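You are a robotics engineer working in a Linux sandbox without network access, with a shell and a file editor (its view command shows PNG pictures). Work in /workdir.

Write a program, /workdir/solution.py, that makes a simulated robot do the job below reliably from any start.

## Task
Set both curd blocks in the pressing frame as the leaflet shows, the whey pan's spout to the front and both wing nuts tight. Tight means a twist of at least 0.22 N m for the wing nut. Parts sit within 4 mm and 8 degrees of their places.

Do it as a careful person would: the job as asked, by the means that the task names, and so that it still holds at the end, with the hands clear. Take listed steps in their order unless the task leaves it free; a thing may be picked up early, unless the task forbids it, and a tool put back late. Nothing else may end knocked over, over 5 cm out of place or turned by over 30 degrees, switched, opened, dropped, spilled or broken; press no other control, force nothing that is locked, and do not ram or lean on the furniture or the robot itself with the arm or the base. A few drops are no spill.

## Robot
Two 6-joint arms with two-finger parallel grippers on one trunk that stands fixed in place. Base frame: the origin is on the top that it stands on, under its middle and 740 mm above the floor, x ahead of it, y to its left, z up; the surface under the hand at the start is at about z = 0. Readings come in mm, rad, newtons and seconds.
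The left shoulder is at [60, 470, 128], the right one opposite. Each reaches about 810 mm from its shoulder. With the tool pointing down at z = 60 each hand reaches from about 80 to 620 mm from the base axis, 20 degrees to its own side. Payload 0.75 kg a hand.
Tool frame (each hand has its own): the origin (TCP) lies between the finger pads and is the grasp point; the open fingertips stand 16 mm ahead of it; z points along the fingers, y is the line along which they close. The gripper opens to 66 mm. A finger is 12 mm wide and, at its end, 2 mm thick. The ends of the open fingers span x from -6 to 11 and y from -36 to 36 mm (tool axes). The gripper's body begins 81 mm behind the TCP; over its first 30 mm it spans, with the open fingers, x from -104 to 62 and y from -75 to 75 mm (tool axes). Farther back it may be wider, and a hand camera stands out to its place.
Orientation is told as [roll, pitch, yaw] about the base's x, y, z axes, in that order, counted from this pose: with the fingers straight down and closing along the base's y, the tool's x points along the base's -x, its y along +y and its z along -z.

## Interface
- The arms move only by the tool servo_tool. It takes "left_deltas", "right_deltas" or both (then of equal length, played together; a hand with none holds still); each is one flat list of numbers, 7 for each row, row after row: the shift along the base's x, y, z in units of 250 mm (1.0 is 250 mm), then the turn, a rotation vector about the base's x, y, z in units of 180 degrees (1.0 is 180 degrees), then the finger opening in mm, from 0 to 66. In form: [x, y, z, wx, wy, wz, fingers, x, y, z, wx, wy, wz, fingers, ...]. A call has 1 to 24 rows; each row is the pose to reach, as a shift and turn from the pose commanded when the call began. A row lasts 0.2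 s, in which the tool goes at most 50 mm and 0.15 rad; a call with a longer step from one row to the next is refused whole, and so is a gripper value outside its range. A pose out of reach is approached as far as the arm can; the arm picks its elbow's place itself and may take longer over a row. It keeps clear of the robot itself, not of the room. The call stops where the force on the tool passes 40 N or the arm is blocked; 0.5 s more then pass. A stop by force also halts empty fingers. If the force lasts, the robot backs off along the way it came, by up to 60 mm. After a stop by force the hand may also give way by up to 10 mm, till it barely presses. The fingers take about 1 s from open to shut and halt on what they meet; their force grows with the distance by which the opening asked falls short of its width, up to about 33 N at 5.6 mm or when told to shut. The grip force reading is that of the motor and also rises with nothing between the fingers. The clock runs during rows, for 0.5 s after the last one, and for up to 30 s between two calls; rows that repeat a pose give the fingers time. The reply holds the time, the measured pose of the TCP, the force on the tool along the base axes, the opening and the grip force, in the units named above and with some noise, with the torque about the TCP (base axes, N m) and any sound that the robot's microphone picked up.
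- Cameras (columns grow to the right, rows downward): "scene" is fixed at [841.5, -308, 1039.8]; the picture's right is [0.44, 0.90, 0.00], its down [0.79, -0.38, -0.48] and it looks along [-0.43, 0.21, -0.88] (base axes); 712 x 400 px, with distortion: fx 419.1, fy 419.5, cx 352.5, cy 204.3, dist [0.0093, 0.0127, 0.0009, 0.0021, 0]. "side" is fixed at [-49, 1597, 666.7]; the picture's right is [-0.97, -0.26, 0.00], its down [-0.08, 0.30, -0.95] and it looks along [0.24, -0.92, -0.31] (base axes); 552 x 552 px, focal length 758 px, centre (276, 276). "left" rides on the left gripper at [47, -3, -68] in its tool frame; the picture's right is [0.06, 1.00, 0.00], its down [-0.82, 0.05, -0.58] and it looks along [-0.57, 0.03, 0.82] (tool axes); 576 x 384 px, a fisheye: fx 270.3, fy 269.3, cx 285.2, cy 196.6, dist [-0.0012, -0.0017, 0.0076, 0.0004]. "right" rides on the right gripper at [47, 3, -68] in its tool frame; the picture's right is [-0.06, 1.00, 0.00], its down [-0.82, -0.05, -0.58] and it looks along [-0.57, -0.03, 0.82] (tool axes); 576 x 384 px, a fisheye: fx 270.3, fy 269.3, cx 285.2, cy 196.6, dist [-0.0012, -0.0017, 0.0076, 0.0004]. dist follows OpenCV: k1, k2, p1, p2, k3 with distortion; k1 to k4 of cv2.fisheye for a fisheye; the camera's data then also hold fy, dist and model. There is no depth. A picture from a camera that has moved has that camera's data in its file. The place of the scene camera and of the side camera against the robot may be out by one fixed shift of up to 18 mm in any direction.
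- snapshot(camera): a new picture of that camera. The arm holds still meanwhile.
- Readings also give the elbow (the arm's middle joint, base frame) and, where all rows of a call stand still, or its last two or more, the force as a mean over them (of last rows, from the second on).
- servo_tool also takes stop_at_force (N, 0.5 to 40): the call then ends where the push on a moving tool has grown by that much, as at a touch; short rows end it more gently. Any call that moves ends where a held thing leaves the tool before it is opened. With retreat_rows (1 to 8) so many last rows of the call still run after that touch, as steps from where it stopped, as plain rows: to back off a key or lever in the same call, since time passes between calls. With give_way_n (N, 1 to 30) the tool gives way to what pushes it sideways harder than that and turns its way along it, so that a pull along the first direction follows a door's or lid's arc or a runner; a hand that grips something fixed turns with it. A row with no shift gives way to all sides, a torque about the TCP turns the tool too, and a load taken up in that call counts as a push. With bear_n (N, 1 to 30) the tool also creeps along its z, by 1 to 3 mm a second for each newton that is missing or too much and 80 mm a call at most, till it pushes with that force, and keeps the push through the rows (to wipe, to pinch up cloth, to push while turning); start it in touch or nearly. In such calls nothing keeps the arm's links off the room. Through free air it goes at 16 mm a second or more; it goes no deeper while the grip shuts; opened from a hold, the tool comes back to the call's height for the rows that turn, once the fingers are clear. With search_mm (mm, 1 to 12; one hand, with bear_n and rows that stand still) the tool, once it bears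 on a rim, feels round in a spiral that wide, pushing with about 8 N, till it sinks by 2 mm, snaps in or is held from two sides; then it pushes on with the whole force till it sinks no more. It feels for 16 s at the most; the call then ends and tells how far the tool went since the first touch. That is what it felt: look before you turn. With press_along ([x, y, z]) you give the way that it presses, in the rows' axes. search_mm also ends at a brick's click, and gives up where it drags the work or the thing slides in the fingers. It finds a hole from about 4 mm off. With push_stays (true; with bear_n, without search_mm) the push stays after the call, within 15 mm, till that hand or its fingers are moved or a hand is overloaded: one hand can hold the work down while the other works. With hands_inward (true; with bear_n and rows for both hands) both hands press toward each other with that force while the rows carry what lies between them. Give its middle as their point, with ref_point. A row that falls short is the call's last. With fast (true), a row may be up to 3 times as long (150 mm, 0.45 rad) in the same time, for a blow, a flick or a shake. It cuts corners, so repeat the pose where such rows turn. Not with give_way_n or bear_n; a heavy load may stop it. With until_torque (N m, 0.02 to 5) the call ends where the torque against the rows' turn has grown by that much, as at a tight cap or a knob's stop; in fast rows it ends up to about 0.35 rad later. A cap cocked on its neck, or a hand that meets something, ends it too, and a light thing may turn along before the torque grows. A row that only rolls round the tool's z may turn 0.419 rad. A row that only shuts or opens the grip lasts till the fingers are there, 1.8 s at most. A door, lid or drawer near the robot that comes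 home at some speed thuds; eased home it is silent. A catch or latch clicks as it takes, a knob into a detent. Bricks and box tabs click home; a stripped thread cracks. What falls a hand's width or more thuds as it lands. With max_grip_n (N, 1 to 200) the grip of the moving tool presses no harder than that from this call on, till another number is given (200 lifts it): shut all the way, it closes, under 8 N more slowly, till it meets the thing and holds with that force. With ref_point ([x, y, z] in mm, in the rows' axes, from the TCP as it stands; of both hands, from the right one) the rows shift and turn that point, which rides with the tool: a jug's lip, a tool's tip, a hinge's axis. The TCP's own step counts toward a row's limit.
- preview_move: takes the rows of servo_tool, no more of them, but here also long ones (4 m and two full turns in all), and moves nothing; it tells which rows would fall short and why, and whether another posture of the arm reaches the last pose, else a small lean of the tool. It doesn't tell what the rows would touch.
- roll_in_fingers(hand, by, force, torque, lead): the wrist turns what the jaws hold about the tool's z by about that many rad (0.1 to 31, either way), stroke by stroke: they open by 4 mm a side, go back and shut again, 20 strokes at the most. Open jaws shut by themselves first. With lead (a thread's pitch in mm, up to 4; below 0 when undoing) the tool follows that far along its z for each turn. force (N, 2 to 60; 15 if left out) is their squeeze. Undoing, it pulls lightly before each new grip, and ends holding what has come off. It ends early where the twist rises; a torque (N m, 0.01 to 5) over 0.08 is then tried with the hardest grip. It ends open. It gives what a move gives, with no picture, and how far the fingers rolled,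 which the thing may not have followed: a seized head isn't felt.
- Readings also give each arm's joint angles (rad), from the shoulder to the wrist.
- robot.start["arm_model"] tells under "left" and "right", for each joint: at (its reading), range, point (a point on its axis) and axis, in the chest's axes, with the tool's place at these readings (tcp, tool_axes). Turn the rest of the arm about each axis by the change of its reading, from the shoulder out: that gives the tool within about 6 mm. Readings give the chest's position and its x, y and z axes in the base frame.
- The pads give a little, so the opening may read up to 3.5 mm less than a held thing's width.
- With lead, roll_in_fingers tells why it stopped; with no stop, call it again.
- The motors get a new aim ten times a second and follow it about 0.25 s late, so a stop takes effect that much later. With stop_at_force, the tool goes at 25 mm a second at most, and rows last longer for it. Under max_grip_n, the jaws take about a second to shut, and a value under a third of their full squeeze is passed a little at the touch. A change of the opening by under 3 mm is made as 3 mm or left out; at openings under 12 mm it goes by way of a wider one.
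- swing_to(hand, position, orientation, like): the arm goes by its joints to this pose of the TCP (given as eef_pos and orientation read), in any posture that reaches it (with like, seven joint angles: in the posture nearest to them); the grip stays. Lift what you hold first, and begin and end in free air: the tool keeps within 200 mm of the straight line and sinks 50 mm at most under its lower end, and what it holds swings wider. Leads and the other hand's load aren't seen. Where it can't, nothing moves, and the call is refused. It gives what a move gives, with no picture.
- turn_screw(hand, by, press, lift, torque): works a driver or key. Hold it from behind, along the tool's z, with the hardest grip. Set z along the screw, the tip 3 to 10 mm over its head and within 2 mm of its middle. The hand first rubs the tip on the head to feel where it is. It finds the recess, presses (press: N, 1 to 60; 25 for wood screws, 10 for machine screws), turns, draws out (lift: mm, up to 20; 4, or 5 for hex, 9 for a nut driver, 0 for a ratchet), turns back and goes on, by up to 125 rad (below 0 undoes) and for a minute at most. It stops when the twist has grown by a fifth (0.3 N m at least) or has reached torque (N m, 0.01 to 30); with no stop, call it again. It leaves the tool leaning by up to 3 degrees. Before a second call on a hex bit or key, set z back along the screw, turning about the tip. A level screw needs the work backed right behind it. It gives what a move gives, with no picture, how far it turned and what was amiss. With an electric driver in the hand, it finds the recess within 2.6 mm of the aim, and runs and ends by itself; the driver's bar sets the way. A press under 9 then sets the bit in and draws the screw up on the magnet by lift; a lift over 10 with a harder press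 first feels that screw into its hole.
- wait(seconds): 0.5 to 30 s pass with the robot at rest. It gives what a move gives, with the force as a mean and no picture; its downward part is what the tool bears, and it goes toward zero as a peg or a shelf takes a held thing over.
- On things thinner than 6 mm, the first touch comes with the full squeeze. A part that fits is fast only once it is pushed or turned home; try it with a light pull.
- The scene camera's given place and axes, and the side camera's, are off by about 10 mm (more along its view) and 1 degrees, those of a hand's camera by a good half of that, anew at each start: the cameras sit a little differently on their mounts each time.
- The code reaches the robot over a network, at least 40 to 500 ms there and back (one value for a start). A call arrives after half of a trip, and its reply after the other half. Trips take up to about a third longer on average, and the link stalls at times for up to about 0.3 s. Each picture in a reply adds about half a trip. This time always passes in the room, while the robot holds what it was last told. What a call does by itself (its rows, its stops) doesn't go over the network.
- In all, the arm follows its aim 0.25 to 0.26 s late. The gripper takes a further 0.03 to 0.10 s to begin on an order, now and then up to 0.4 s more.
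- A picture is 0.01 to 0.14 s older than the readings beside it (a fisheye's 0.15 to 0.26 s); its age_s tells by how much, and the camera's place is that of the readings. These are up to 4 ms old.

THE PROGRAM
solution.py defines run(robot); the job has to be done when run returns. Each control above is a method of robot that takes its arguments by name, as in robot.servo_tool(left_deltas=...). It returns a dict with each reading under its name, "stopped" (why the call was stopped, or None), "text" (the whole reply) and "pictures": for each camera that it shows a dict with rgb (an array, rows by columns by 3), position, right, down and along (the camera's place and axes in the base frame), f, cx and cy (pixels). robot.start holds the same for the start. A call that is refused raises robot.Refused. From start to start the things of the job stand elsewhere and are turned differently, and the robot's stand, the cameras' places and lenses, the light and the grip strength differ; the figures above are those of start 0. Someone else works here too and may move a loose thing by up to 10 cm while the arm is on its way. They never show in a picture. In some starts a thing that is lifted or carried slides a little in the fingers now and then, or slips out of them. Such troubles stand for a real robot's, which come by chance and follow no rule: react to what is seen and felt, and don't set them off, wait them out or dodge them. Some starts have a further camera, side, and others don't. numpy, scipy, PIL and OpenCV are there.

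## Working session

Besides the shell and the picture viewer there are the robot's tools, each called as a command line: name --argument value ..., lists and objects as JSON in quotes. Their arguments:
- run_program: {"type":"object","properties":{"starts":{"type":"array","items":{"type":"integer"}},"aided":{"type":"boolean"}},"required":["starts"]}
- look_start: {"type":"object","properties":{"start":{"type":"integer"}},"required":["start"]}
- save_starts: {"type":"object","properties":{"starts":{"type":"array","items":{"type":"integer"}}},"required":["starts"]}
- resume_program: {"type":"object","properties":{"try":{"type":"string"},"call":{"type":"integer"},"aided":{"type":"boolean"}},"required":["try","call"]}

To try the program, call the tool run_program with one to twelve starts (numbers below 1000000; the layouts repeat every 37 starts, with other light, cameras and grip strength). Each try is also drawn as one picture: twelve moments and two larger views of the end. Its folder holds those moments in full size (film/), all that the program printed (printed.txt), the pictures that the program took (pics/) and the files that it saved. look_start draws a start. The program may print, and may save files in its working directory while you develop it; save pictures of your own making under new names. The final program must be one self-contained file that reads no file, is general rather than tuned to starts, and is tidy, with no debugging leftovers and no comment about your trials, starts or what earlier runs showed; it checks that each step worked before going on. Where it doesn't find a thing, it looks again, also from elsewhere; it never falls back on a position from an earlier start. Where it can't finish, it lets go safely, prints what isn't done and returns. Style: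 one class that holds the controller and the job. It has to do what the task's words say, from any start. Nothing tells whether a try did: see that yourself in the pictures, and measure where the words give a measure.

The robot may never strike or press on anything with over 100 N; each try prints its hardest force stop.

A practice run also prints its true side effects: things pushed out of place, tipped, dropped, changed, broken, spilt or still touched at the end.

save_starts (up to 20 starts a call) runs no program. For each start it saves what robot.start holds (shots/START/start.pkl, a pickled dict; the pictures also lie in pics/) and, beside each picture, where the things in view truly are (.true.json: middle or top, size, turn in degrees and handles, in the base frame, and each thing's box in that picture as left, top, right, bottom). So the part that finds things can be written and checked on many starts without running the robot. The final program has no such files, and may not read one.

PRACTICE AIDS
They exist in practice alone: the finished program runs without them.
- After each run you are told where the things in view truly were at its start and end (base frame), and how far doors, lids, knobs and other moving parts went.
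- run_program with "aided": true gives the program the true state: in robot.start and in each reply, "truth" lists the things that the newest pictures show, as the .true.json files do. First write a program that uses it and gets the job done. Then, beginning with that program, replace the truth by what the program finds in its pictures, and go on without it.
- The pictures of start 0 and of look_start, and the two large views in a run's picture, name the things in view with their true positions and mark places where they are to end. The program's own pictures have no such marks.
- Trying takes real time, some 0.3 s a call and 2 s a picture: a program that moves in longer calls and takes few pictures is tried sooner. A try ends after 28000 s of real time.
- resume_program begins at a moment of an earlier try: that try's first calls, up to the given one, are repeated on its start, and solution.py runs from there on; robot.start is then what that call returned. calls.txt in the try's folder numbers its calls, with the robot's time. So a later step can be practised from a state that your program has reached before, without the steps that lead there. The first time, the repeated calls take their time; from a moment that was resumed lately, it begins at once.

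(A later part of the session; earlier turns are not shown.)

```bash
cd /workdir; cat src/3_sight.py
```

```text
# ---------------------------------------------------------------- the controller

JOINT_ERROR = np.array([0.03, 0.02, 0.02, 0.06, 0.06, 0.06])
JOINT_SLACK = np.array([0.0015, 0.0015, 0.0015, 0.004, 0.004, 0.004])
MOUNT_ERROR = np.array([3.5, 3.5, 6.5, 0.006, 0.006, 0.006])


class CurdPress:
    """Sees, plans, moves the arms and does the job."""

    def __init__(self, robot):
        self.robot = robot
        blocks = (slice(first, first + 6) for first in itertools.count(0, 6))
        self.things = [Record(kind=kind, shape=form, block=next(blocks), base=None, parent=None,
                              trust=-1)
                       for kind, form in SHAPES.items() for _ in range(form.count)]
        self.frame, self.leaflet = self.things[:2]
        self.installed = []
        self.arms = [Record(kind='arm', side=side, offset=next(blocks), slack=next(blocks),
                            camera=Record(kind='camera', block=next(blocks)), joints=None,
                            table_colour=None, fingers=FULL_OPENING, load=None, calibrated=False)
                     for side in SHOULDERS]
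        size = next(blocks).start
        self.state, self.doubt = np.zeros(size), np.zeros((size, size))
        self.take_readings(robot.start)
        for arm in self.arms:
            picture = robot.start['pictures'][arm.side]
            height, width = picture['rgb'].shape[:2]
            cells = np.stack(np.mgrid[:height:CELL, :width:CELL][::-1], -1) + (CELL - 1) / 2
            arm.rays = pixel_rays(picture, cells).reshape(-1, 3)
            arm.lit = np.linalg.norm(cells - (width / 2, height / 2), axis=2) < IMAGE_CIRCLE
            arm.mount = inverse(arm.reading) @ camera_frame(picture)
            axes = np.kron(np.eye(2), arm.mount[:3, :3])
            self.admit(arm.camera, arm.mount, arm, axes * MOUNT_ERROR)
            self.doubt[arm.offset, arm.offset] = np.diag(JOINT_ERROR ** 2)
            self.doubt[arm.slack, arm.slack] = np.diag(JOINT_SLACK ** 2)
            arm.lead = np.mean(lead_bounds(arm.side, arm.joints), 0)

    # ------------------------------------------------------------ the estimate

    def take_readings(self, reply):
        for arm in self.arms:
            joints = np.delete(reply[arm.side + '_joint angles'], 2) * JOINT_SIGNS[arm.side]
            if arm.joints is not None:
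                self.loosen_arm(arm, np.abs(joints - arm.joints).sum())
            rotation = Rotation.from_euler('xyz', reply[arm.side + '_orientation']).as_matrix()
            arm.reading = pose(reply[arm.side + '_eef_pos'], rotation) @ DOWNWARD
            arm.joints, arm.opening = joints, reply[arm.side + '_grip_width']
            arm.force = np.array(reply[arm.side + '_wrist_force'])
            arm.torque = np.array(reply[arm.side + '_torque'])

    def loosen_arm(self, arm, travel):
        """The play of the joints is forgotten as the arm moves."""
        kept = np.exp(-travel)
        self.state[arm.slack] *= kept
        self.doubt[arm.slack] *= kept
        self.doubt[:, arm.slack] *= kept
        self.doubt[arm.slack, arm.slack] += np.diag(JOINT_SLACK ** 2 * (1 - kept ** 2))

    def admit(self, thing, base, parent, spread):
        """Starts the estimate of a thing anew, at the pose base in its parent's axes."""
        thing.base, thing.parent = base, parent
        self.state[thing.block] = self.doubt[thing.block] = self.doubt[:, thing.block] = 0
        self.loosen(thing, spread)

    def loosen(self, thing, spread):
        """Adds doubt: six standard deviations, or a matrix with one likely change a column."""
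        spread = np.diag(spread) if np.ndim(spread) == 1 else spread
        self.doubt[thing.block, thing.block] += spread @ spread.T

    def hand_over(self, thing, parent):
        """From now on the thing rides with another parent; what is known of it is kept."""
        motion = self.influence(thing) - self.influence(parent)
        thing.base = inverse(self.pose_of(parent)) @ self.pose_of(thing)
        thing.parent, self.state[thing.block] = parent, 0
        change = np.eye(len(self.state))
        change[thing.block] = np.linalg.solve(self.influence(thing)[:, thing.block], motion)
        self.doubt = change @ self.doubt @ change.T

    def known(self):
        return [thing for thing in self.things if thing.base is not None]

    def joint_errors(self, arm):
        return self.state[arm.offset] + self.state[arm.slack]

    def pose_of(self, item):
        """The true pose of a tool, a camera or a thing."""
        if item is None:
            return np.eye(4)
        if item.kind == 'arm':
            rest = inverse(chain(item.side, item.joints)[-1]) @ item.reading
            return chain(item.side, item.joints + self.joint_errors(item))[-1] @ rest
        return self.pose_of(item.parent) @ self.local_pose(item)

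    def local_pose(self, thing):
        return nudged(thing.base, self.state[thing.block])

    def influence(self, item):
        """How each number of the state moves the item, as (motion at the origin, turn)."""
        result = np.zeros((6, len(self.state)))
        if item is not None and item.kind == 'arm':
            frames = chain(item.side, item.joints + self.joint_errors(item))
            result[:, item.offset] = result[:, item.slack] = joint_twists(frames)
        elif item is not None:
            result, parent = self.influence(item.parent), self.pose_of(item.parent)
            block = np.kron(np.eye(2), parent[:3, :3])
            block[:3, 3:] = cross_matrix(carry(parent, self.local_pose(item)[:3, 3])) @ block[3:, 3:]
            result[:, item.block] = block
        return result

    def other(self, arm):
        return self.arms[arm is self.arms[0]]

    def posture(self, arm):
        """The true joint angles."""
        return solve_joints(arm.side, arm.reading) + self.joint_errors(arm)

    def bodies(self, arm, without=None):
        """All that stands around this arm, as (shape, pose): the things, then the robot."""
        other = self.other(arm)
        links = chain(other.side, self.posture(other))
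        return ([(thing.shape, self.pose_of(thing))
                 for thing in self.known() if thing is not without]
                + [(FINGERS[side], links[6] @ shift(y=side * other.opening / 2)) for side in SIDES]
                + [(PALM, links[6]), (LIMB, links[3]), (LIMB, links[1] @ shift(z=300)),
                   (FIXTURES, np.eye(4))])

    # ------------------------------------------------------------ sight

    def take_picture(self, arm):
        picture = self.robot.snapshot(camera=arm.side)['pictures'][arm.side]
        arm.reading = camera_frame(picture) @ inverse(arm.mount)
        self.loosen_arm(arm, 0.03)
        shot = Record(arm=arm, lens=picture, image=picture['rgb'].astype(np.float32))
        self.mask_fingers(shot)
        features = colour_features(picture['rgb'])
        cells = features[CELL // 2::CELL, CELL // 2::CELL][shot.open]
        green = cells[(cells[:, 0] > 4) & (cells[:, 1] < -0.05) & (cells[:, 1] > -0.4)
                      & (cells[:, 2] < -0.04) & (cells[:, 2] > -0.5)]
        if len(green) > 150 or arm.table_colour is None:
            arm.table_colour = np.median(green if len(green) else cells, 0)
        shot.likely = likelihoods(features - arm.table_colour)
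        shot.grey = unit(np.exp([arm.table_colour[1] + 0.1, 0, arm.table_colour[2] + 0.11]))
        return shot

    def cell_owners(self, shot, bodies):
        camera = self.pose_of(shot.arm.camera)
        owner = cast(camera[:3, 3], shot.arm.rays @ camera[:3, :3].T, bodies)[1]
        return owner.reshape(shot.arm.lit.shape)

    def mask_fingers(self, shot):
        tool, half = self.pose_of(shot.arm), shot.arm.opening / 2
        fingers = [(FINGERS[side], tool @ shift(y=side * half)) for side in SIDES]
        free = (self.cell_owners(shot, fingers) < 0) & shot.arm.lit
        shot.open = cv2.erode(free.astype(np.uint8), np.ones((3, 3)), borderValue=0) > 0

    def trace(self, shot, item, samples):
        """An outline in the picture from rows of point, tangent and outward direction."""
        view = inverse(self.pose_of(shot.arm.camera)) @ self.pose_of(item)
        points = samples[:, :3]
        pixels, along, out = (project(shot.lens, carry(view, points + 0.1 * way))
                              for way in (0, samples[:, 3:6], samples[:, 6:9]))
        normals = unit(along - pixels)[:, ::-1] * (1, -1)
        normals *= np.sign(((out - pixels) * normals).sum(1))[:, None]
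        return Record(item=item, points=points, pixels=pixels, normals=normals,
                      inner=samples[:, 9].astype(int), outer=np.full(len(points), TABLE))

    @staticmethod
    def select(outline, keep):
        for name in ('points', 'pixels', 'normals', 'inner', 'outer'):
            setattr(outline, name, getattr(outline, name)[keep])

    def finger_outline(self, shot):
        rows = []
        for side, (first, last, outward, count) in itertools.product(SIDES, FINGER_EDGES):
            along = unit(np.subtract(last, first))
            out = unit(np.cross(along, np.subtract(first, shot.arm.mount[:3, 3]))) * outward
            for point in np.linspace(first, last, count + 2)[1:-1] + (0, shot.arm.opening / 2, 0):
                rows.append(np.r_[np.r_[point, along, out] * np.tile((1, side, 1), 3), BLACK])
        return self.trace(shot, shot.arm, np.array(rows))

    def outlines(self, shot, items):
        """The outlines that the items should show, each point with the materials beside it."""
        if items[0] is shot.arm:
            return [self.finger_outline(shot)]
        camera, result = self.pose_of(shot.arm.camera), []
        for thing in items:
            eye = carry(inverse(self.pose_of(thing)), camera[:3, 3])
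            spacing = max(np.linalg.norm(eye - thing.shape.middle), 70) * 4 / shot.lens['f']
            pieces = [(silhouette(solid, eye, spacing), solid.material)
                      for solid in thing.shape.solids if solid.material != OTHER]
            outline = self.trace(shot, thing, np.vstack(
                [np.c_[piece, np.full(len(piece), material)] for piece, material in pieces]))
            seen = in_view(shot, outline.pixels)
            outline.share = seen.mean()
            self.select(outline, seen)
            result.append(outline)
        where = np.vstack([o.pixels[:, None] + o.normals[:, None] * [[-2.2], [-.8], [.8], [2.2]]
                           for o in result])
        rays = pixel_rays(shot.lens, where).reshape(-1, 3) @ camera[:3, :3].T
        cuts = np.cumsum([len(outline.points) for outline in result])[:-1]
        materials, owners = (np.split(a.reshape(-1, 4), cuts)
                             for a in cast(camera[:3, 3], rays, self.bodies(shot.arm)))
        numbers = [id(thing) for thing in self.known()]
        for outline, material, owner in zip(result, materials, owners):
            outline.outer = material[:, 3]
            self.select(outline, (owner[:, 1] == numbers.index(id(outline.item)))
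                        & (material[:, 0] == outline.inner) & (material[:, 1] == outline.inner)
                        & (material[:, 2] == material[:, 3]) & (material[:, 3] != outline.inner))
        return [outline for outline in result if len(outline.points) >= 6]

    def linearise(self, shot, outline):
        """The outline's pixels now, how they change with a relative twist, and its distances."""
        camera = self.pose_of(shot.arm.camera)
        world = carry(self.pose_of(outline.item), outline.points)
        local = carry(inverse(camera), world)
        pixels = project(shot.lens, local)
        slopes = (project(shot.lens, local[:, None] + 0.01 * camera[:3, :3]) - pixels[:, None])
        slopes = slopes.transpose(0, 2, 1) * 100
        slopes = np.concatenate([slopes, np.cross(world[:, None], slopes)], 2)
        return pixels, slopes, np.linalg.norm(local, axis=1)

    def sweep(self, shot, outlines, doubt):
        """Tries a grid along the three widest directions of doubt and moves the estimate to the
        best fit. Gives the doubt that is left and that fit, or None if there is no need."""
        camera = self.influence(shot.arm.camera)
        slopes = np.vstack([self.linearise(shot, o)[1] @ (self.influence(o.item) - camera)
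                            for o in outlines])
        columns = [np.concatenate([getattr(outline, name) for outline in outlines])
                   for name in ('pixels', 'normals', 'inner', 'outer')]
        pick = np.nonzero((columns[2] != SHINY) & (columns[3] != SHINY))[0]
        if len(pick) < 10:
            return None
        pick = pick[::len(pick) // 140 + 1]
        pixels, normals, inner, outer = (column[pick] for column in columns)
        slopes = slopes[pick].reshape(-1, len(self.state))
        variances, modes = np.linalg.eigh(slopes @ doubt @ slopes.T)
        peaks = np.linalg.norm(modes.reshape(len(pixels), 2, -1), axis=1).max(0)
        widths = np.sqrt(np.maximum(variances, 0)) * peaks
        top = np.argsort(-widths)[:3]
        if widths[top[0]] < 2.5:
            return None
        steps = np.maximum(widths[top] * 0.28, 3.5)
        counts = np.rint(2.8 * widths[top] / steps)
        grid = np.array(list(itertools.product(*(np.arange(-n, n + 1) for n in counts)))) * steps
        grid = grid[np.linalg.norm(grid / (widths[top] + 0.1), axis=1) < 3.5]
        moved = (grid @ (modes[:, top] / peaks[top]).T).reshape(len(grid), -1, 2) + pixels
        score = 0
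        for side in SIDES:
            where = moved + side * normals * (2.5 if side < 0 else 0.5 * steps[0] + 1)
            score = score + side * contrast(shot, outer, inner, where) / 4
        if outlines[0].item is not shot.arm:
            score = score * in_view(shot, moved)
        score = score.mean(1)
        best = np.argmax(score * (1 - 0.01 * ((grid / (widths[top] + 0.1)) ** 2).sum(1)))
        rows = (modes[:, top] * peaks[top]).T @ slopes
        gain = doubt @ rows.T / (widths[top] ** 2 + (0.5 * steps) ** 2)
        self.state = self.state + gain @ grid[best] * (1 + (0.5 * steps / widths[top]).min() ** 2)
        return doubt - gain @ rows @ doubt, score[best]

    def solve(self, shot, outlines, prior, tolerance):
        """One step of the Kalman update from matched edges; gives the doubt that is left."""
        camera = self.influence(shot.arm.camera)
        information, pull = np.zeros_like(self.doubt), np.zeros_like(self.state)
        for outline in outlines:
            pixels, slopes, distances = self.linearise(shot, outline)
            miss = ((pixels - outline.found) * outline.normals).sum(1)
            noise = np.hypot(0.6, 0.25 * shot.lens['f'] / distances)
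            trust = np.clip((outline.score - 0.15) / 0.35, 0, 1)
            weight = trust / noise ** 2 / (1 + (miss / (noise * tolerance)) ** 2) ** 1.5
            weight[outline.inner == SHINY] *= 0.4
            sure = (outline.inner != SHINY) & (outline.outer != SHINY)
            outline.support = (trust * (np.abs(miss) < 2.2 * noise))[sure].sum() / max(sure.sum(), 1)
            outline.count = sure.sum()
            # A whole outline may be shifted or swollen a little by light and blur.
            rows = np.c_[(slopes * outline.normals[..., None]).sum(1), outline.normals, noise]
            square, slope = rows.T @ (rows * weight[:, None]), rows.T @ (weight * miss)
            shared = square[:6, 6:] @ np.linalg.inv(square[6:, 6:] + np.diag((12., 12., 4.)))
            square, slope = square[:6, :6] - shared @ square[6:, :6], slope[:6] - shared @ slope[6:]
            motion = self.influence(outline.item) - camera
            information += motion.T @ square @ motion
            pull += motion.T @ (square @ motion @ (self.state - prior) - slope)
        doubt = np.linalg.solve(np.eye(len(prior)) + self.doubt @ information, self.doubt)
        self.state = prior + doubt @ pull
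        return (doubt + doubt.T) / 2

    def fit(self, shot, items, least=0.4):
        """Fits the items to the picture, and keeps what those with enough support tell.
        Gives their outlines, each with its support."""
        prior, doubt = self.state.copy(), self.doubt
        outlines = self.outlines(shot, items)
        for _ in range(5):
            swept = self.sweep(shot, outlines, doubt) if outlines else None
            if swept is None:
                break
            doubt, outlines = swept[0], self.outlines(shot, items)
        for reach in (6, 3, 2):
            if reach < 6:
                outlines = self.outlines(shot, items)
            for outline in outlines:
                match_edges(shot, outline, reach)
            for tolerance in (reach * 0.8, reach * 0.6):
                self.solve(shot, outlines, prior, tolerance)
        self.solve(shot, outlines, prior, 1.2)
        self.doubt = self.solve(shot, [o for o in outlines if o.support >= least], prior, 1.2)
        return outlines

    def sway(self, thing):
        """The ways in which a thing may have moved, one a column: by 1 mm, or tipping by as much.
        A thing that is held tips most easily about the fingers' pads."""
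        frame = self.local_pose(thing)
        axes, pivot = frame[:3, :3].T * 0.025, carry(frame, thing.shape.middle)
        if thing.parent is not None and thing.parent.kind == 'arm':
            across = np.cross(Y_AXIS, frame[:3, 2])
            axes, pivot = [0.02 * Y_AXIS, 0.008 * across, 0.015 * frame[:3, 2]], PAD_MIDDLE
        spins = [np.r_[np.cross(axis, frame[:3, 3] - pivot), axis]
                 for axis in axes[:3 if thing.shape.period else 2]]
        return np.c_[np.eye(6)[:, :3], np.transpose(spins)]

    def fit_wary(self, shot, thing):
        """Fits all things, allowing that this one has been jolted if that fits it better."""
        prior, tries = (self.state.copy(), self.doubt.copy()), []
        for jolt, handicap in ((0, 0), (4, 0.08)):
            self.state, self.doubt = prior[0].copy(), prior[1].copy()
            self.loosen(thing, jolt * self.sway(thing))
            outlines = self.fit(shot, self.known())
            support = sum(outline.support for outline in outlines if outline.item is thing)
            tries.append((support - handicap, outlines, self.state, self.doubt))
            if support > 0.92:
                break
        _, outlines, self.state, self.doubt = max(tries, key=lambda entry: entry[0])
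        return outlines

    def look(self, arm, watched=None):
        """Takes a picture and updates the estimate; shot.seen tells how well each thing fits."""
        shot = self.take_picture(arm)
        for thing in self.known():
            if thing.kind in HANDLING:
                self.loosen(thing, (0.1, 0.1, 0, 0, 0, 0.001 * bool(thing.shape.period)))
        if watched:
            outlines = self.fit_wary(shot, watched)
        else:
            outlines = self.fit(shot, self.known()) if self.known() else []
        shot.seen = {id(outline.item): outline for outline in outlines}
        for outline in outlines:
            thing = outline.item
            if thing.parent is None and outline.count > 12:
                if outline.support > 0.75:
                    thing.trust = min(thing.trust + 1, 3)
                elif outline.support < 0.5 and outline.share > 0.4:
                    thing.trust = max(thing.trust - (2 if outline.share > 0.8 else 1), 0)
        return shot

    def calibrate_fingers(self, shot):
        """Finds where the camera sits on the hand from where the fingers show."""
        outlines = self.fit(shot, [shot.arm], 0.5)
        self.mask_fingers(shot)
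        return outlines[0].support >= 0.5

    def blobs(self, shot, thing):
        """Patches of the thing's material that no other thing explains, as points on the table."""
        form = thing.shape
        own = shot.likely[form.solids[0].material]
        chance = own / (own + shot.likely[[TABLE, OTHER]].sum(0) + 0.15 * shot.likely[WOOD:SHINY].sum(0))
        chance = cv2.resize(chance, shot.open.shape[::-1], interpolation=cv2.INTER_AREA)
        taken = (self.cell_owners(shot, self.bodies(shot.arm, thing)) >= 0).astype(np.uint8)
        camera = self.pose_of(shot.arm.camera)
        rays = (shot.arm.rays @ camera[:3, :3].T).reshape(*chance.shape, 3)
        depth = (camera[2, 3] - form.solids[0].middle[2]) / np.maximum(-rays[..., 2], 1e-3)
        spots = camera[:2, 3] + rays[..., :2] * depth[..., None]
        free = ((chance > 0.4) & shot.open & (cv2.dilate(taken, np.ones((3, 3))) == 0)
                & (depth < 560 + form.size)
                & np.all((spots > TABLE_TOP[0]) & (spots < TABLE_TOP[1]), 2))
        count, labels = cv2.connectedComponents(free.astype(np.uint8))
        areas = np.bincount(labels.ravel(), ((depth * CELL / shot.lens['f']) ** 2).ravel())
        return [spots[labels == label] for label in np.argsort(-areas)
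                if label and 0.15 < areas[label] / form.size ** 2 < 14][:6]

    def guesses(self, form, spots):
        """Poses in which the shape could stand on a patch."""
        middle = spots.mean(0)
        if not form.period:
            yaws = [0]
        elif form is SHAPES['leaflet']:
            yaws = [-0.3, 0, 0.3]
        elif form.size < 50:
            yaws = np.arange(0, form.period, np.pi / 6)
        else:
            axis = np.linalg.eigh(np.cov(spots.T))[1][:, 0]
            yaws = np.arctan2(axis[1], axis[0]) + np.arange(0, form.period, np.pi / 2)
        return [shift(*middle) @ turn(Z_AXIS, yaw) @ shift(*-form.middle[:2]) for yaw in yaws]

    def try_patch(self, shot, thing, spots):
        """Takes the thing to stand on the patch if its outline fits there better than before."""
        state, doubt, before = self.state.copy(), self.doubt.copy(), (thing.base, thing.parent)
        width = max(0.25 * thing.shape.size, 0.5 * spots.std(0).max())
        spread = (width, width, 0.1, 0.002, 0.002, 0.15 if thing.shape.period else 0)
        ranking = []
        for guess in self.guesses(thing.shape, spots):
            self.admit(thing, guess, None, spread)
            outlines = self.outlines(shot, [thing])
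            swept = self.sweep(shot, outlines, self.doubt) if outlines else None
            if swept is not None and swept[1] > 0.2:
                ranking.append((swept[1], self.pose_of(thing)))
            self.state = state.copy()
        best, support = None, max(0.72, self.support(shot, thing) + 0.15)
        share, count = (0.4, 60) if thing is self.leaflet else (0.7, 12)
        for _, guess in sorted(ranking, key=lambda entry: -entry[0])[:2]:
            self.admit(thing, guess, None, spread)
            for outline in self.fit(shot, [thing]):
                if outline.share > share and outline.count > count and outline.support > support:
                    best, support = (outline, self.state, self.doubt, guess), outline.support
            self.state, self.doubt = state.copy(), doubt.copy()
        if best is None:
            self.state, self.doubt, (thing.base, thing.parent) = state, doubt, before
            return False
        shot.seen[id(thing)], self.state, self.doubt, thing.base = best
        thing.trust = 1
        return True

    @staticmethod
    def support(shot, thing):
        return shot.seen[id(thing)].support if id(thing) in shot.seen else 0.0

    def discover(self, shot):
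        """Seeks in the picture the things whose places are not known or not confirmed."""
        tried = set()
        for thing in sorted(self.things, key=lambda thing: thing.trust):
            if thing.trust < 2 and self.support(shot, thing) < 0.7 and thing.kind not in tried:
                patches = self.blobs(shot, thing)
                if not any(self.try_patch(shot, thing, spots) for spots in patches):
                    tried.add(thing.kind)
```

```bash
cd /workdir; cat src/4_motion.py src/5_plan.py src/6_skills.py src/8_job.py src/9_run.py
```

```text
    # ------------------------------------------------------------ motion

    def follow(self, arm, postures, hold=1, **options):
        """Plays true postures, one a row, with each motor's aim leading by its joint's friction."""
        targets = [posture - self.joint_errors(arm) for posture in postures]
        targets = [solve_joints(arm.side, arm.reading)] + targets + targets[-1:] * hold
        lead, aims = arm.lead, [targets[0] + arm.lead]
        for before, after in zip(targets, targets[1:]):
            lead = np.clip(lead + 12 * (after - before), *lead_bounds(arm.side, after))
            aims += [before + lead] * (len(aims) == 1) + [after + lead]
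        tools = [chain(arm.side, aim)[-1] for aim in aims]
        for first in range(1, len(tools), 24):
            rows = [np.r_[difference(tool, tools[first - 1]) / ROW_UNITS, arm.fingers]
                    for tool in tools[first:first + 24]]
            reply = self.robot.servo_tool(
                **{arm.side + '_deltas': np.concatenate(rows).tolist()}, **options)
            self.take_readings(reply)
            if reply['stopped']:
                break
        reached = solve_joints(arm.side, arm.reading)
        bounds = lead_bounds(arm.side, reached)
        arm.lead = np.mean(bounds, 0) if reply['stopped'] else np.clip(aims[-1] - reached, *bounds)
        return reply['stopped']

    @staticmethod
    def paced(side, postures, pace):
        """Postures a row apart along a path, starting and ending gently; pace is in mm a row."""
        postures = np.vstack([np.linspace(a, b, int(np.abs(b - a).max() / 0.1) + 1, False)
                              for a, b in zip(postures, postures[1:])] + [postures[-1]])
        tools = [chain(side, posture)[-1] for posture in postures]
        steps = np.array([difference(b, a) for a, b in zip(tools, tools[1:])])
        rows = np.maximum(np.linalg.norm(steps[:, :3], axis=1) / pace,
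                          np.linalg.norm(steps[:, 3:], axis=1) / 0.11)
        rows = np.r_[0, np.cumsum(rows + 1e-6)]
        count = int(rows[-1]) + (3 if rows[-1] > 1 else 1)
        speeds = np.minimum(np.minimum(np.arange(count) + 1, count - np.arange(count)), 3)
        marks = np.cumsum(speeds) / speeds.sum() * rows[-1]
        return np.array([np.interp(marks, rows, angles) for angles in postures.T]).T

    def travel(self, arm, *legs, **options):
        """Moves along legs of (postures, pace), slowing down between them."""
        rows = [self.posture(arm)]
        for postures, pace in legs:
            if len(postures):
                rows += list(self.paced(arm.side, [rows[-1], *postures], pace))
        return self.follow(arm, rows[1:], **options) if rows[1:] else None

    @staticmethod
    def straight(side, start, goal):
        """Postures along the straight line between two poses of the tool."""
        change = difference(goal, start)
        count = int(max(np.linalg.norm(change[:3]) / 15, np.linalg.norm(change[3:]) / 0.08)) + 1
        return [solve_joints(side, nudged(start, change * (k + 1) / count)) for k in range(count)]

    def glide(self, arm, goal, pace=12, **options):
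        return self.travel(arm, (self.straight(arm.side, self.pose_of(arm), goal), pace), **options)

    def set_fingers(self, arm, opening, **options):
        arm.fingers = float(np.clip(opening, 0, FULL_OPENING))
        rows = [0, 0, 0, 0, 0, 0, arm.fingers] * 2
        self.take_readings(self.robot.servo_tool(**{arm.side + '_deltas': rows}, **options))

    @staticmethod
    def outlook(arm, azimuth, radius, height=290, tilt=-0.2, roll=0.0):
        """A pose of the tool over the table, with the azimuth counted toward the other arm."""
        inward = 1 if arm.side == 'right' else -1
        return (shift(*SHOULDERS[arm.side][:2]) @ turn(Z_AXIS, inward * azimuth)
                @ shift(radius, 0, height) @ turn(Z_AXIS, inward * roll) @ turn(Y_AXIS, -tilt)
                @ DOWNWARD)

    # ------------------------------------------------------------ planning

    @staticmethod
    def room(side, posture, opening, around, enough, load=None, floor=0.0):
        """How far the arm, and the points of its load, stay from the obstacles and the floor."""
        links = chain(side, posture)
        fingers = [FINGER_SKINS[s] + (0, s * opening / 2, 0) for s in SIDES]
        groups = [(carry(links[6], np.vstack(fingers + ([] if load is None else [load]))), 0),
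                  (carry(links[6], PALM_SKIN), 6), (carry(links[3], FOREARM_SKIN), 20)]
        for points, allowance in groups:
            gap = min(enough + allowance, points[:, 2].min() - floor)
            enough = clearance(points, around, gap) - allowance
        return enough

    def load_points(self, arm):
        return arm.load and carry(self.local_pose(arm.load), SKINS[arm.load.kind])

    def route(self, arm, goal):
        """A free way to a posture: out of the tight spot, across above the loose things, and in.
        Gives these three legs."""
        around, load = obstacles(self.bodies(arm, arm.load)), self.load_points(arm)
        opening = max(arm.opening, arm.fingers)

        def room(posture, enough, floor=0.0):
            return self.room(arm.side, posture, opening, around, enough, load, floor)

        def free(first, last, margin):
            part, sweep = 0.0, np.abs(last - first) @ (700, 700, 500, 250, 250, 130) + 1
            while part < 1:
                gap = room(first + (last - first) * part, margin + 50, TALLEST_PART)
                if gap < margin:
                    return False
                part += (gap - margin + 14) / sweep
            return True

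        def exits(posture, margin):
            tool, need = chain(arm.side, posture)[6], min(0.7 * room(posture, 12) - 0.5, 7)
            inward = unit((SHOULDERS[arm.side] - tool[:3, 3]) * (1, 1, 0))

            def climb(steps, start, length):
                for up in range(0, 301, 15):
                    steps = steps + [nearest_posture(arm.side, shift(z=up) @ start)] * (up > 0)
                    if up and room(steps[-1], 8) < need:
                        return
                    if room(steps[-1], margin, TALLEST_PART) >= margin:
                        yield length + up, steps
                    for way in (inward, -X_AXIS) if not length and up in (15, 60) else ():
                        row = [nearest_posture(arm.side, shift(*way * step + Z_AXIS * up) @ tool)
                               for step in range(20, 121, 20)]
                        if all(room(step, 8) >= max(need, 6) for step in row):
                            aside = climb(steps + row, chain(arm.side, row[-1])[6], up + 150)
                            yield from itertools.islice(aside, 0, 9, 4)

            return climb([posture], tool, 0)

        for margin in (22, 12):
            ends = [sorted(exits(end, margin), key=lambda way: way[0])
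                    for end in (self.posture(arm), goal)]
            pairs = sorted(itertools.product(*(ways[:1] + ways[2::2] for ways in ends)),
                           key=lambda pair: pair[0][0] + pair[1][0])
            for (_, out), (_, back) in pairs:
                if free(out[-1], back[-1], margin):
                    return out[1:], back[-1:], back[-2::-1]
        return None

    def strain(self, arm, tool):
        """How awkward a pose of the tool is for the arm; infinite if it cannot be had."""
        joints = solve_joints(arm.side, tool) - self.joint_errors(arm)
        if not within_range(joints, 0.08):
            return np.inf
        return (2 * max(0.95 - joints[2], 0) + 2 * max(0.7 - joints[4], 0)
                + 0.3 * abs(joints[3]) + 0.04 * joints[5] ** 2)

    def stance(self, arm, thing, frame, grip, heights, around, limit):
        """The best turn of the thing, among those that look alike, for the hand to work at these
        heights over its pose. Gives its cost and that turn, or None if it exceeds the limit."""
        options = []
        for angle in np.arange(0, 2 * np.pi - 0.01, thing.shape.period or np.pi / 12):
            tool = frame @ turn(Z_AXIS, angle) @ grip.tool
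            options.append((self.strain(arm, shift(z=heights[-1]) @ tool), angle, tool))
        best = limit, None
        for cost, angle, tool in sorted(options, key=lambda option: option[0]):
            if cost >= best[0]:
                break
            gap = 14
            for height in heights:
                posture = solve_joints(arm.side, shift(z=height) @ tool)
                gap = self.room(arm.side, posture, grip.opening, around, gap, floor=-11)
                if gap < 1.5 or cost + 0.012 * (14 - gap) ** 2 >= best[0]:
                    break
            else:
                best = cost + 0.012 * (14 - gap) ** 2, angle
        return best

    def surroundings(self, thing):
        return obstacles([(other.shape, self.pose_of(other)) for other in self.known()
                          if other is not thing] + [(FIXTURES, np.eye(4))])

    def plan_move(self, thing, source, seat, limit=4.5):
        """The cheapest arm and grip that take the thing from a pose to a seat, or None."""
        best, target, around = None, self.seat_pose(seat), self.surroundings(thing)
        for grip, arm in itertools.product(GRIPS[thing.kind], self.arms):
            cost, start = self.stance(arm, thing, source, grip, (0, 15, APPROACH), around,
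                                      limit - grip.cost)
            if start is not None:
                more, end = self.stance(arm, thing, target, grip, (seat.drop, seat.entry + 15),
                                        around, limit - grip.cost - cost)
                if end is not None:
                    limit = grip.cost + cost + more
                    best = Record(thing=thing, arm=arm, grip=grip, start=start, end=end,
                                  seat=seat, cost=limit)
        return best

    def seat_pose(self, seat):
        return self.pose_of(seat.on) @ seat.place

    def free_seats(self, thing):
        """Places on the table where the thing could be put down, the roomiest first."""
        around, seats = self.surroundings(thing), []
        yaws = np.arange(0, thing.shape.period or 0.1, np.pi / 4)
        for x, y, yaw in itertools.product(range(110, 480, 30), range(-330, 331, 30), yaws):
            place = shift(x, y) @ turn(Z_AXIS, yaw)
            gap = clearance(carry(place, SKINS[thing.kind]), around, 55)
            if gap > 22:
                seats.append((0.01 * np.hypot(x - 210, 0.7 * y) - 0.03 * gap,
                              Record(on=None, place=place, entry=0, drop=0, play=8)))
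        return [seat for _, seat in sorted(seats, key=lambda entry: entry[0])]

    def plan_relay(self, thing, seat, limit):
        """A move to a free place from which the thing can be taken on to its seat, or None."""
        best, tried = None, []
        for stop in self.free_seats(thing):
            if any(np.linalg.norm(difference(stop.place, old) * (1, 1, 1, 0, 0, 80)) < 55
                   for old in tried):
                continue
            tried.append(stop.place)
            onward = self.plan_move(thing, stop.place, seat, limit)
            first = onward and self.plan_move(thing, self.pose_of(thing), stop, limit - onward.cost)
            if first:
                best, limit = first, first.cost + onward.cost
            if len(tried) > (5 if best else 25):
                break
        return best

    def plan(self, things, seat):
        """The next move toward having one of the things on the seat, or None."""
        plans = [self.plan_move(thing, self.pose_of(thing), seat) for thing in things]
        best = min(filter(None, plans), key=lambda plan: plan.cost, default=None)
        if best is None or best.cost > RELAY_COST + 0.6:
            limit = best.cost - RELAY_COST if best else 7.0
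            for thing in things:
                relay = self.plan_relay(thing, seat, limit)
                if relay:
                    return relay
        return best

    # ------------------------------------------------------------ taking and putting

    def legs_to(self, arm, posture):
        legs = self.route(arm, posture)
        if legs is None:
            raise RuntimeError(f'the {arm.side} arm finds no free way')
        return list(zip(legs, (12, 36, 14)))

    def go(self, arm, tool, **options):
        return self.travel(arm, *self.legs_to(arm, nearest_posture(arm.side, tool)), **options)

    def park(self, arm):
        rest = self.outlook(arm, 0, 200, tilt=0)
        if np.linalg.norm(difference(rest, self.pose_of(arm))[:3]) > 40:
            self.go(arm, rest)

    def settle(self, arm, goal, sideways, upright, tries=5, watched=None, pace=8):
        """Brings the tool to the pose that goal() gives, looking before each correction if a
        thing is watched. Tells whether it has come within these bounds."""
        for attempt in range(tries + 1):
            if watched:
                self.look(arm, watched)
            error = difference(goal(), self.pose_of(arm))
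            spin, reach = error[3:], np.zeros((1, 3))
            if arm.load:
                base = SKINS[arm.load.kind] * (1, 1, 0)
                reach = carry(self.pose_of(arm.load), base) - self.pose_of(arm)[:3, 3]
            miss = error[:3] + np.cross(spin, reach)
            if (np.hypot(miss[:, 0], miss[:, 1]).max() < sideways and abs(miss[:, 2].mean()) < upright
                    and np.linalg.norm(spin) < 0.03):
                return True
            if attempt == tries or self.glide(arm, goal(), pace, hold=2):
                return False

    def holds(self, arm, grip):
        return -5 < arm.opening - grip.width < 3

    def take(self, plan):
        """Picks the thing up; False if it is not as planned or the grip misses it."""
        arm, thing, grip = plan.arm, plan.thing, plan.grip
        self.park(self.other(arm))
        thing.base = thing.base @ turn(Z_AXIS, plan.start)
        expected = self.pose_of(thing)

        def goal(height):
            return shift(z=height) @ self.pose_of(thing) @ grip.tool

        def as_planned(shot):
            moved = difference(self.pose_of(thing), expected)
            return (self.support(shot, thing) > 0.55 and np.linalg.norm(moved[:3]) < 14
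                    and np.linalg.norm(moved[3:]) < 0.25)

        planned = nearest_posture(arm.side, goal(APPROACH))
        out, across, (down, pace) = self.legs_to(arm, planned)
        self.travel(arm, out, across, hold=2)
        if thing.parent is None:
            self.loosen(thing, (3, 3, 0, 0, 0, 0.05 * bool(thing.shape.period)))
        shot = self.look(arm)
        self.discover(shot)
        if not as_planned(shot):
            return False
        arm.fingers = grip.opening
        down = np.reshape(down, (-1, 6)) + nearest_posture(arm.side, goal(APPROACH)) - planned
        self.travel(arm, (down, pace), hold=2)
        if not as_planned(self.look(arm)):
            return False
        self.settle(arm, lambda: goal(APPROACH), 1.5, 6, tries=2)
        self.glide(arm, goal(2), 8)
        self.settle(arm, lambda: goal(0), 1.2, 1.3, tries=4)
        self.set_fingers(arm, 0, max_grip_n=HANDLING[thing.kind].force)
        if not self.holds(arm, grip):
            self.set_fingers(arm, grip.opening)
            return False
        self.hand_over(thing, arm)
        arm.load = thing
        self.loosen(thing, self.sway(thing))
        self.glide(arm, shift(z=APPROACH) @ self.pose_of(arm), 8, hold=2)
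        self.look(arm, thing)
        return True

    def off_seat(self, thing, seat):
        """How far the thing is from its seat: sideways, upward and tipped."""
        frame = inverse(self.seat_pose(seat)) @ self.pose_of(thing)
        return np.hypot(frame[0, 3], frame[1, 3]), frame[2, 3], lean(frame)

    def put(self, plan):
        """Carries the held thing to its seat, lowers it into it and lets go."""
        arm, thing, seat = plan.arm, plan.thing, plan.seat

        def goal(height):
            return (shift(z=height) @ self.seat_pose(seat) @ turn(Z_AXIS, plan.end)
                    @ inverse(self.local_pose(thing)))

        planned = nearest_posture(arm.side, goal(seat.entry + 15))
        out, across, (down, pace) = self.legs_to(arm, planned)
        self.travel(arm, out, across, hold=2)
        self.loosen(thing, 0.5 * self.sway(thing))
        self.look(arm, thing)
        down = np.reshape(down, (-1, 6)) + nearest_posture(arm.side, goal(seat.entry + 15)) - planned
        self.travel(arm, (down, pace), hold=2)
        self.look(arm, thing)
        for _ in range(4):
            self.glide(arm, goal(seat.entry + 5), 8, hold=2)
            self.settle(arm, lambda: goal(seat.entry + 4), 0.4 * seat.play, 2.5, 7, thing)
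            inside = max(seat.entry - 7, seat.drop)
            self.glide(arm, goal(inside), 4)
            self.settle(arm, lambda: goal(inside), 9, 2, tries=1)
            self.look(arm, thing)
            if self.off_seat(thing, seat)[1] < inside + 3.5:
                break
        else:
            return False
        self.settle(arm, lambda: goal(seat.drop), 9, 1.2, tries=4, pace=6)
        self.release(plan)
        return True

    def release(self, plan):
        """Lets go over the seat, draws back and looks where the thing has come to rest."""
        arm, thing, seat = plan.arm, plan.thing, plan.seat
        self.set_fingers(arm, plan.grip.opening)
        arm.load, parent = None, seat.on and self.frame
        rest = inverse(self.pose_of(parent)) @ self.pose_of(thing)
        level = (inverse(self.pose_of(parent)) @ self.seat_pose(seat))[2, 3]
        yaw = wrapped(heading(rest), thing.shape.period) if thing.shape.period else 0
        self.admit(thing, shift(*rest[:2, 3], level) @ turn(Z_AXIS, yaw), parent,
                   (1.5, 1.5, 0.3, 0.003, 0.003, 0.02 * bool(thing.shape.period)))
        self.glide(arm, chain(arm.side, nearest_posture(
            arm.side, shift(z=APPROACH + 10) @ self.pose_of(arm)))[6], 8, hold=2)
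        return self.look(arm, thing)

    # ------------------------------------------------------------ the job

    def missing(self):
        return [thing for thing in self.things if thing.trust < 1]

    def look_around(self, arm, azimuth, radius, roll):
        arm.fingers = FULL_OPENING
        tool = self.outlook(arm, azimuth, radius, roll=roll)
        self.travel(arm, ([solve_joints(arm.side, tool)], 36), hold=2)
        if not arm.calibrated:
            arm.calibrated = self.calibrate_fingers(self.take_picture(arm))
        self.discover(self.look(arm))

    def survey(self):
        """Calibrates the hands and finds all things."""
        for arm in self.arms:
            self.travel(arm, ([solve_joints(arm.side, self.outlook(arm, 0, 200, tilt=0))], 36))
        for first_round, outlooks in ((True, OUTLOOKS[:5]), (False, OUTLOOKS[5:])):
            for arm in self.arms[::-1]:
                for outlook in outlooks:
                    if first_round or self.missing():
                        self.look_around(arm, *outlook)
                self.park(arm)
        if self.missing():
            raise RuntimeError('not found: ' + ', '.join(thing.kind for thing in self.missing()))
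        self.frame.base = self.frame.base @ turn(Z_AXIS, np.pi * round(heading(self.frame.base) / np.pi))

    def install(self, kind, on, place):
        """Gets a part of this kind into its seat, a place in the axes of the thing it rests on."""
        handling = HANDLING[kind]
        seat = Record(on=on, place=place, entry=handling.entry, drop=handling.drop,
                      play=handling.play)
        for _ in range(6):
            loose = [thing for thing in self.things
                     if thing.kind == kind and not any(thing is done for done in self.installed)]
            plan = self.plan(loose, seat)
            if plan is None:
                raise RuntimeError(f'the {kind} cannot be reached')
            if self.take(plan):
                if not self.put(plan):
                    raise RuntimeError(f'the {kind} does not go into its seat')
                if plan.seat is seat:
                    self.installed.append(plan.thing)
                    return plan.thing
        raise RuntimeError(f'the {kind} is not in its place')

    def assemble(self):
        pan = self.install('pan', self.frame, shift(z=20))
        guide = self.install('guide', pan, shift(z=2))
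        moulds = [self.install('mould', guide, shift(y=y)) for y in (RING_Y, -RING_Y)]
        for mould in moulds:
            self.install('curd', mould, shift(z=3))
        return
        followers = [self.install('follower', mould, shift(z=49)) for mould in moulds]
        springs = [self.install('spring', follower, shift(z=12)) for follower in followers]
        for spring in springs:
            self.install('pad', spring, shift(z=31.5))

    def run(self):
        try:
            self.survey()
            self.assemble()
        except (RuntimeError, self.robot.Refused) as trouble:
            print('Not done:', trouble)


OUTLOOKS = ((0.45, 330, 0), (-0.2, 300, 0), (0.5, 170, 0), (1.3, 280, 0), (0.9, 360, 0),
            (1.9, 170, 0), (0.65, 400, 0.6), (0.1, 400, -0.5), (-0.6, 190, 0), (1.1, 170, -0.5))
ROW_UNITS = np.array([250, 250, 250, np.pi, np.pi, np.pi])
TALLEST_PART = 68.0
RELAY_COST = 1.5
APPROACH = 30.0


def run(robot):
    CurdPress(robot).run()
```

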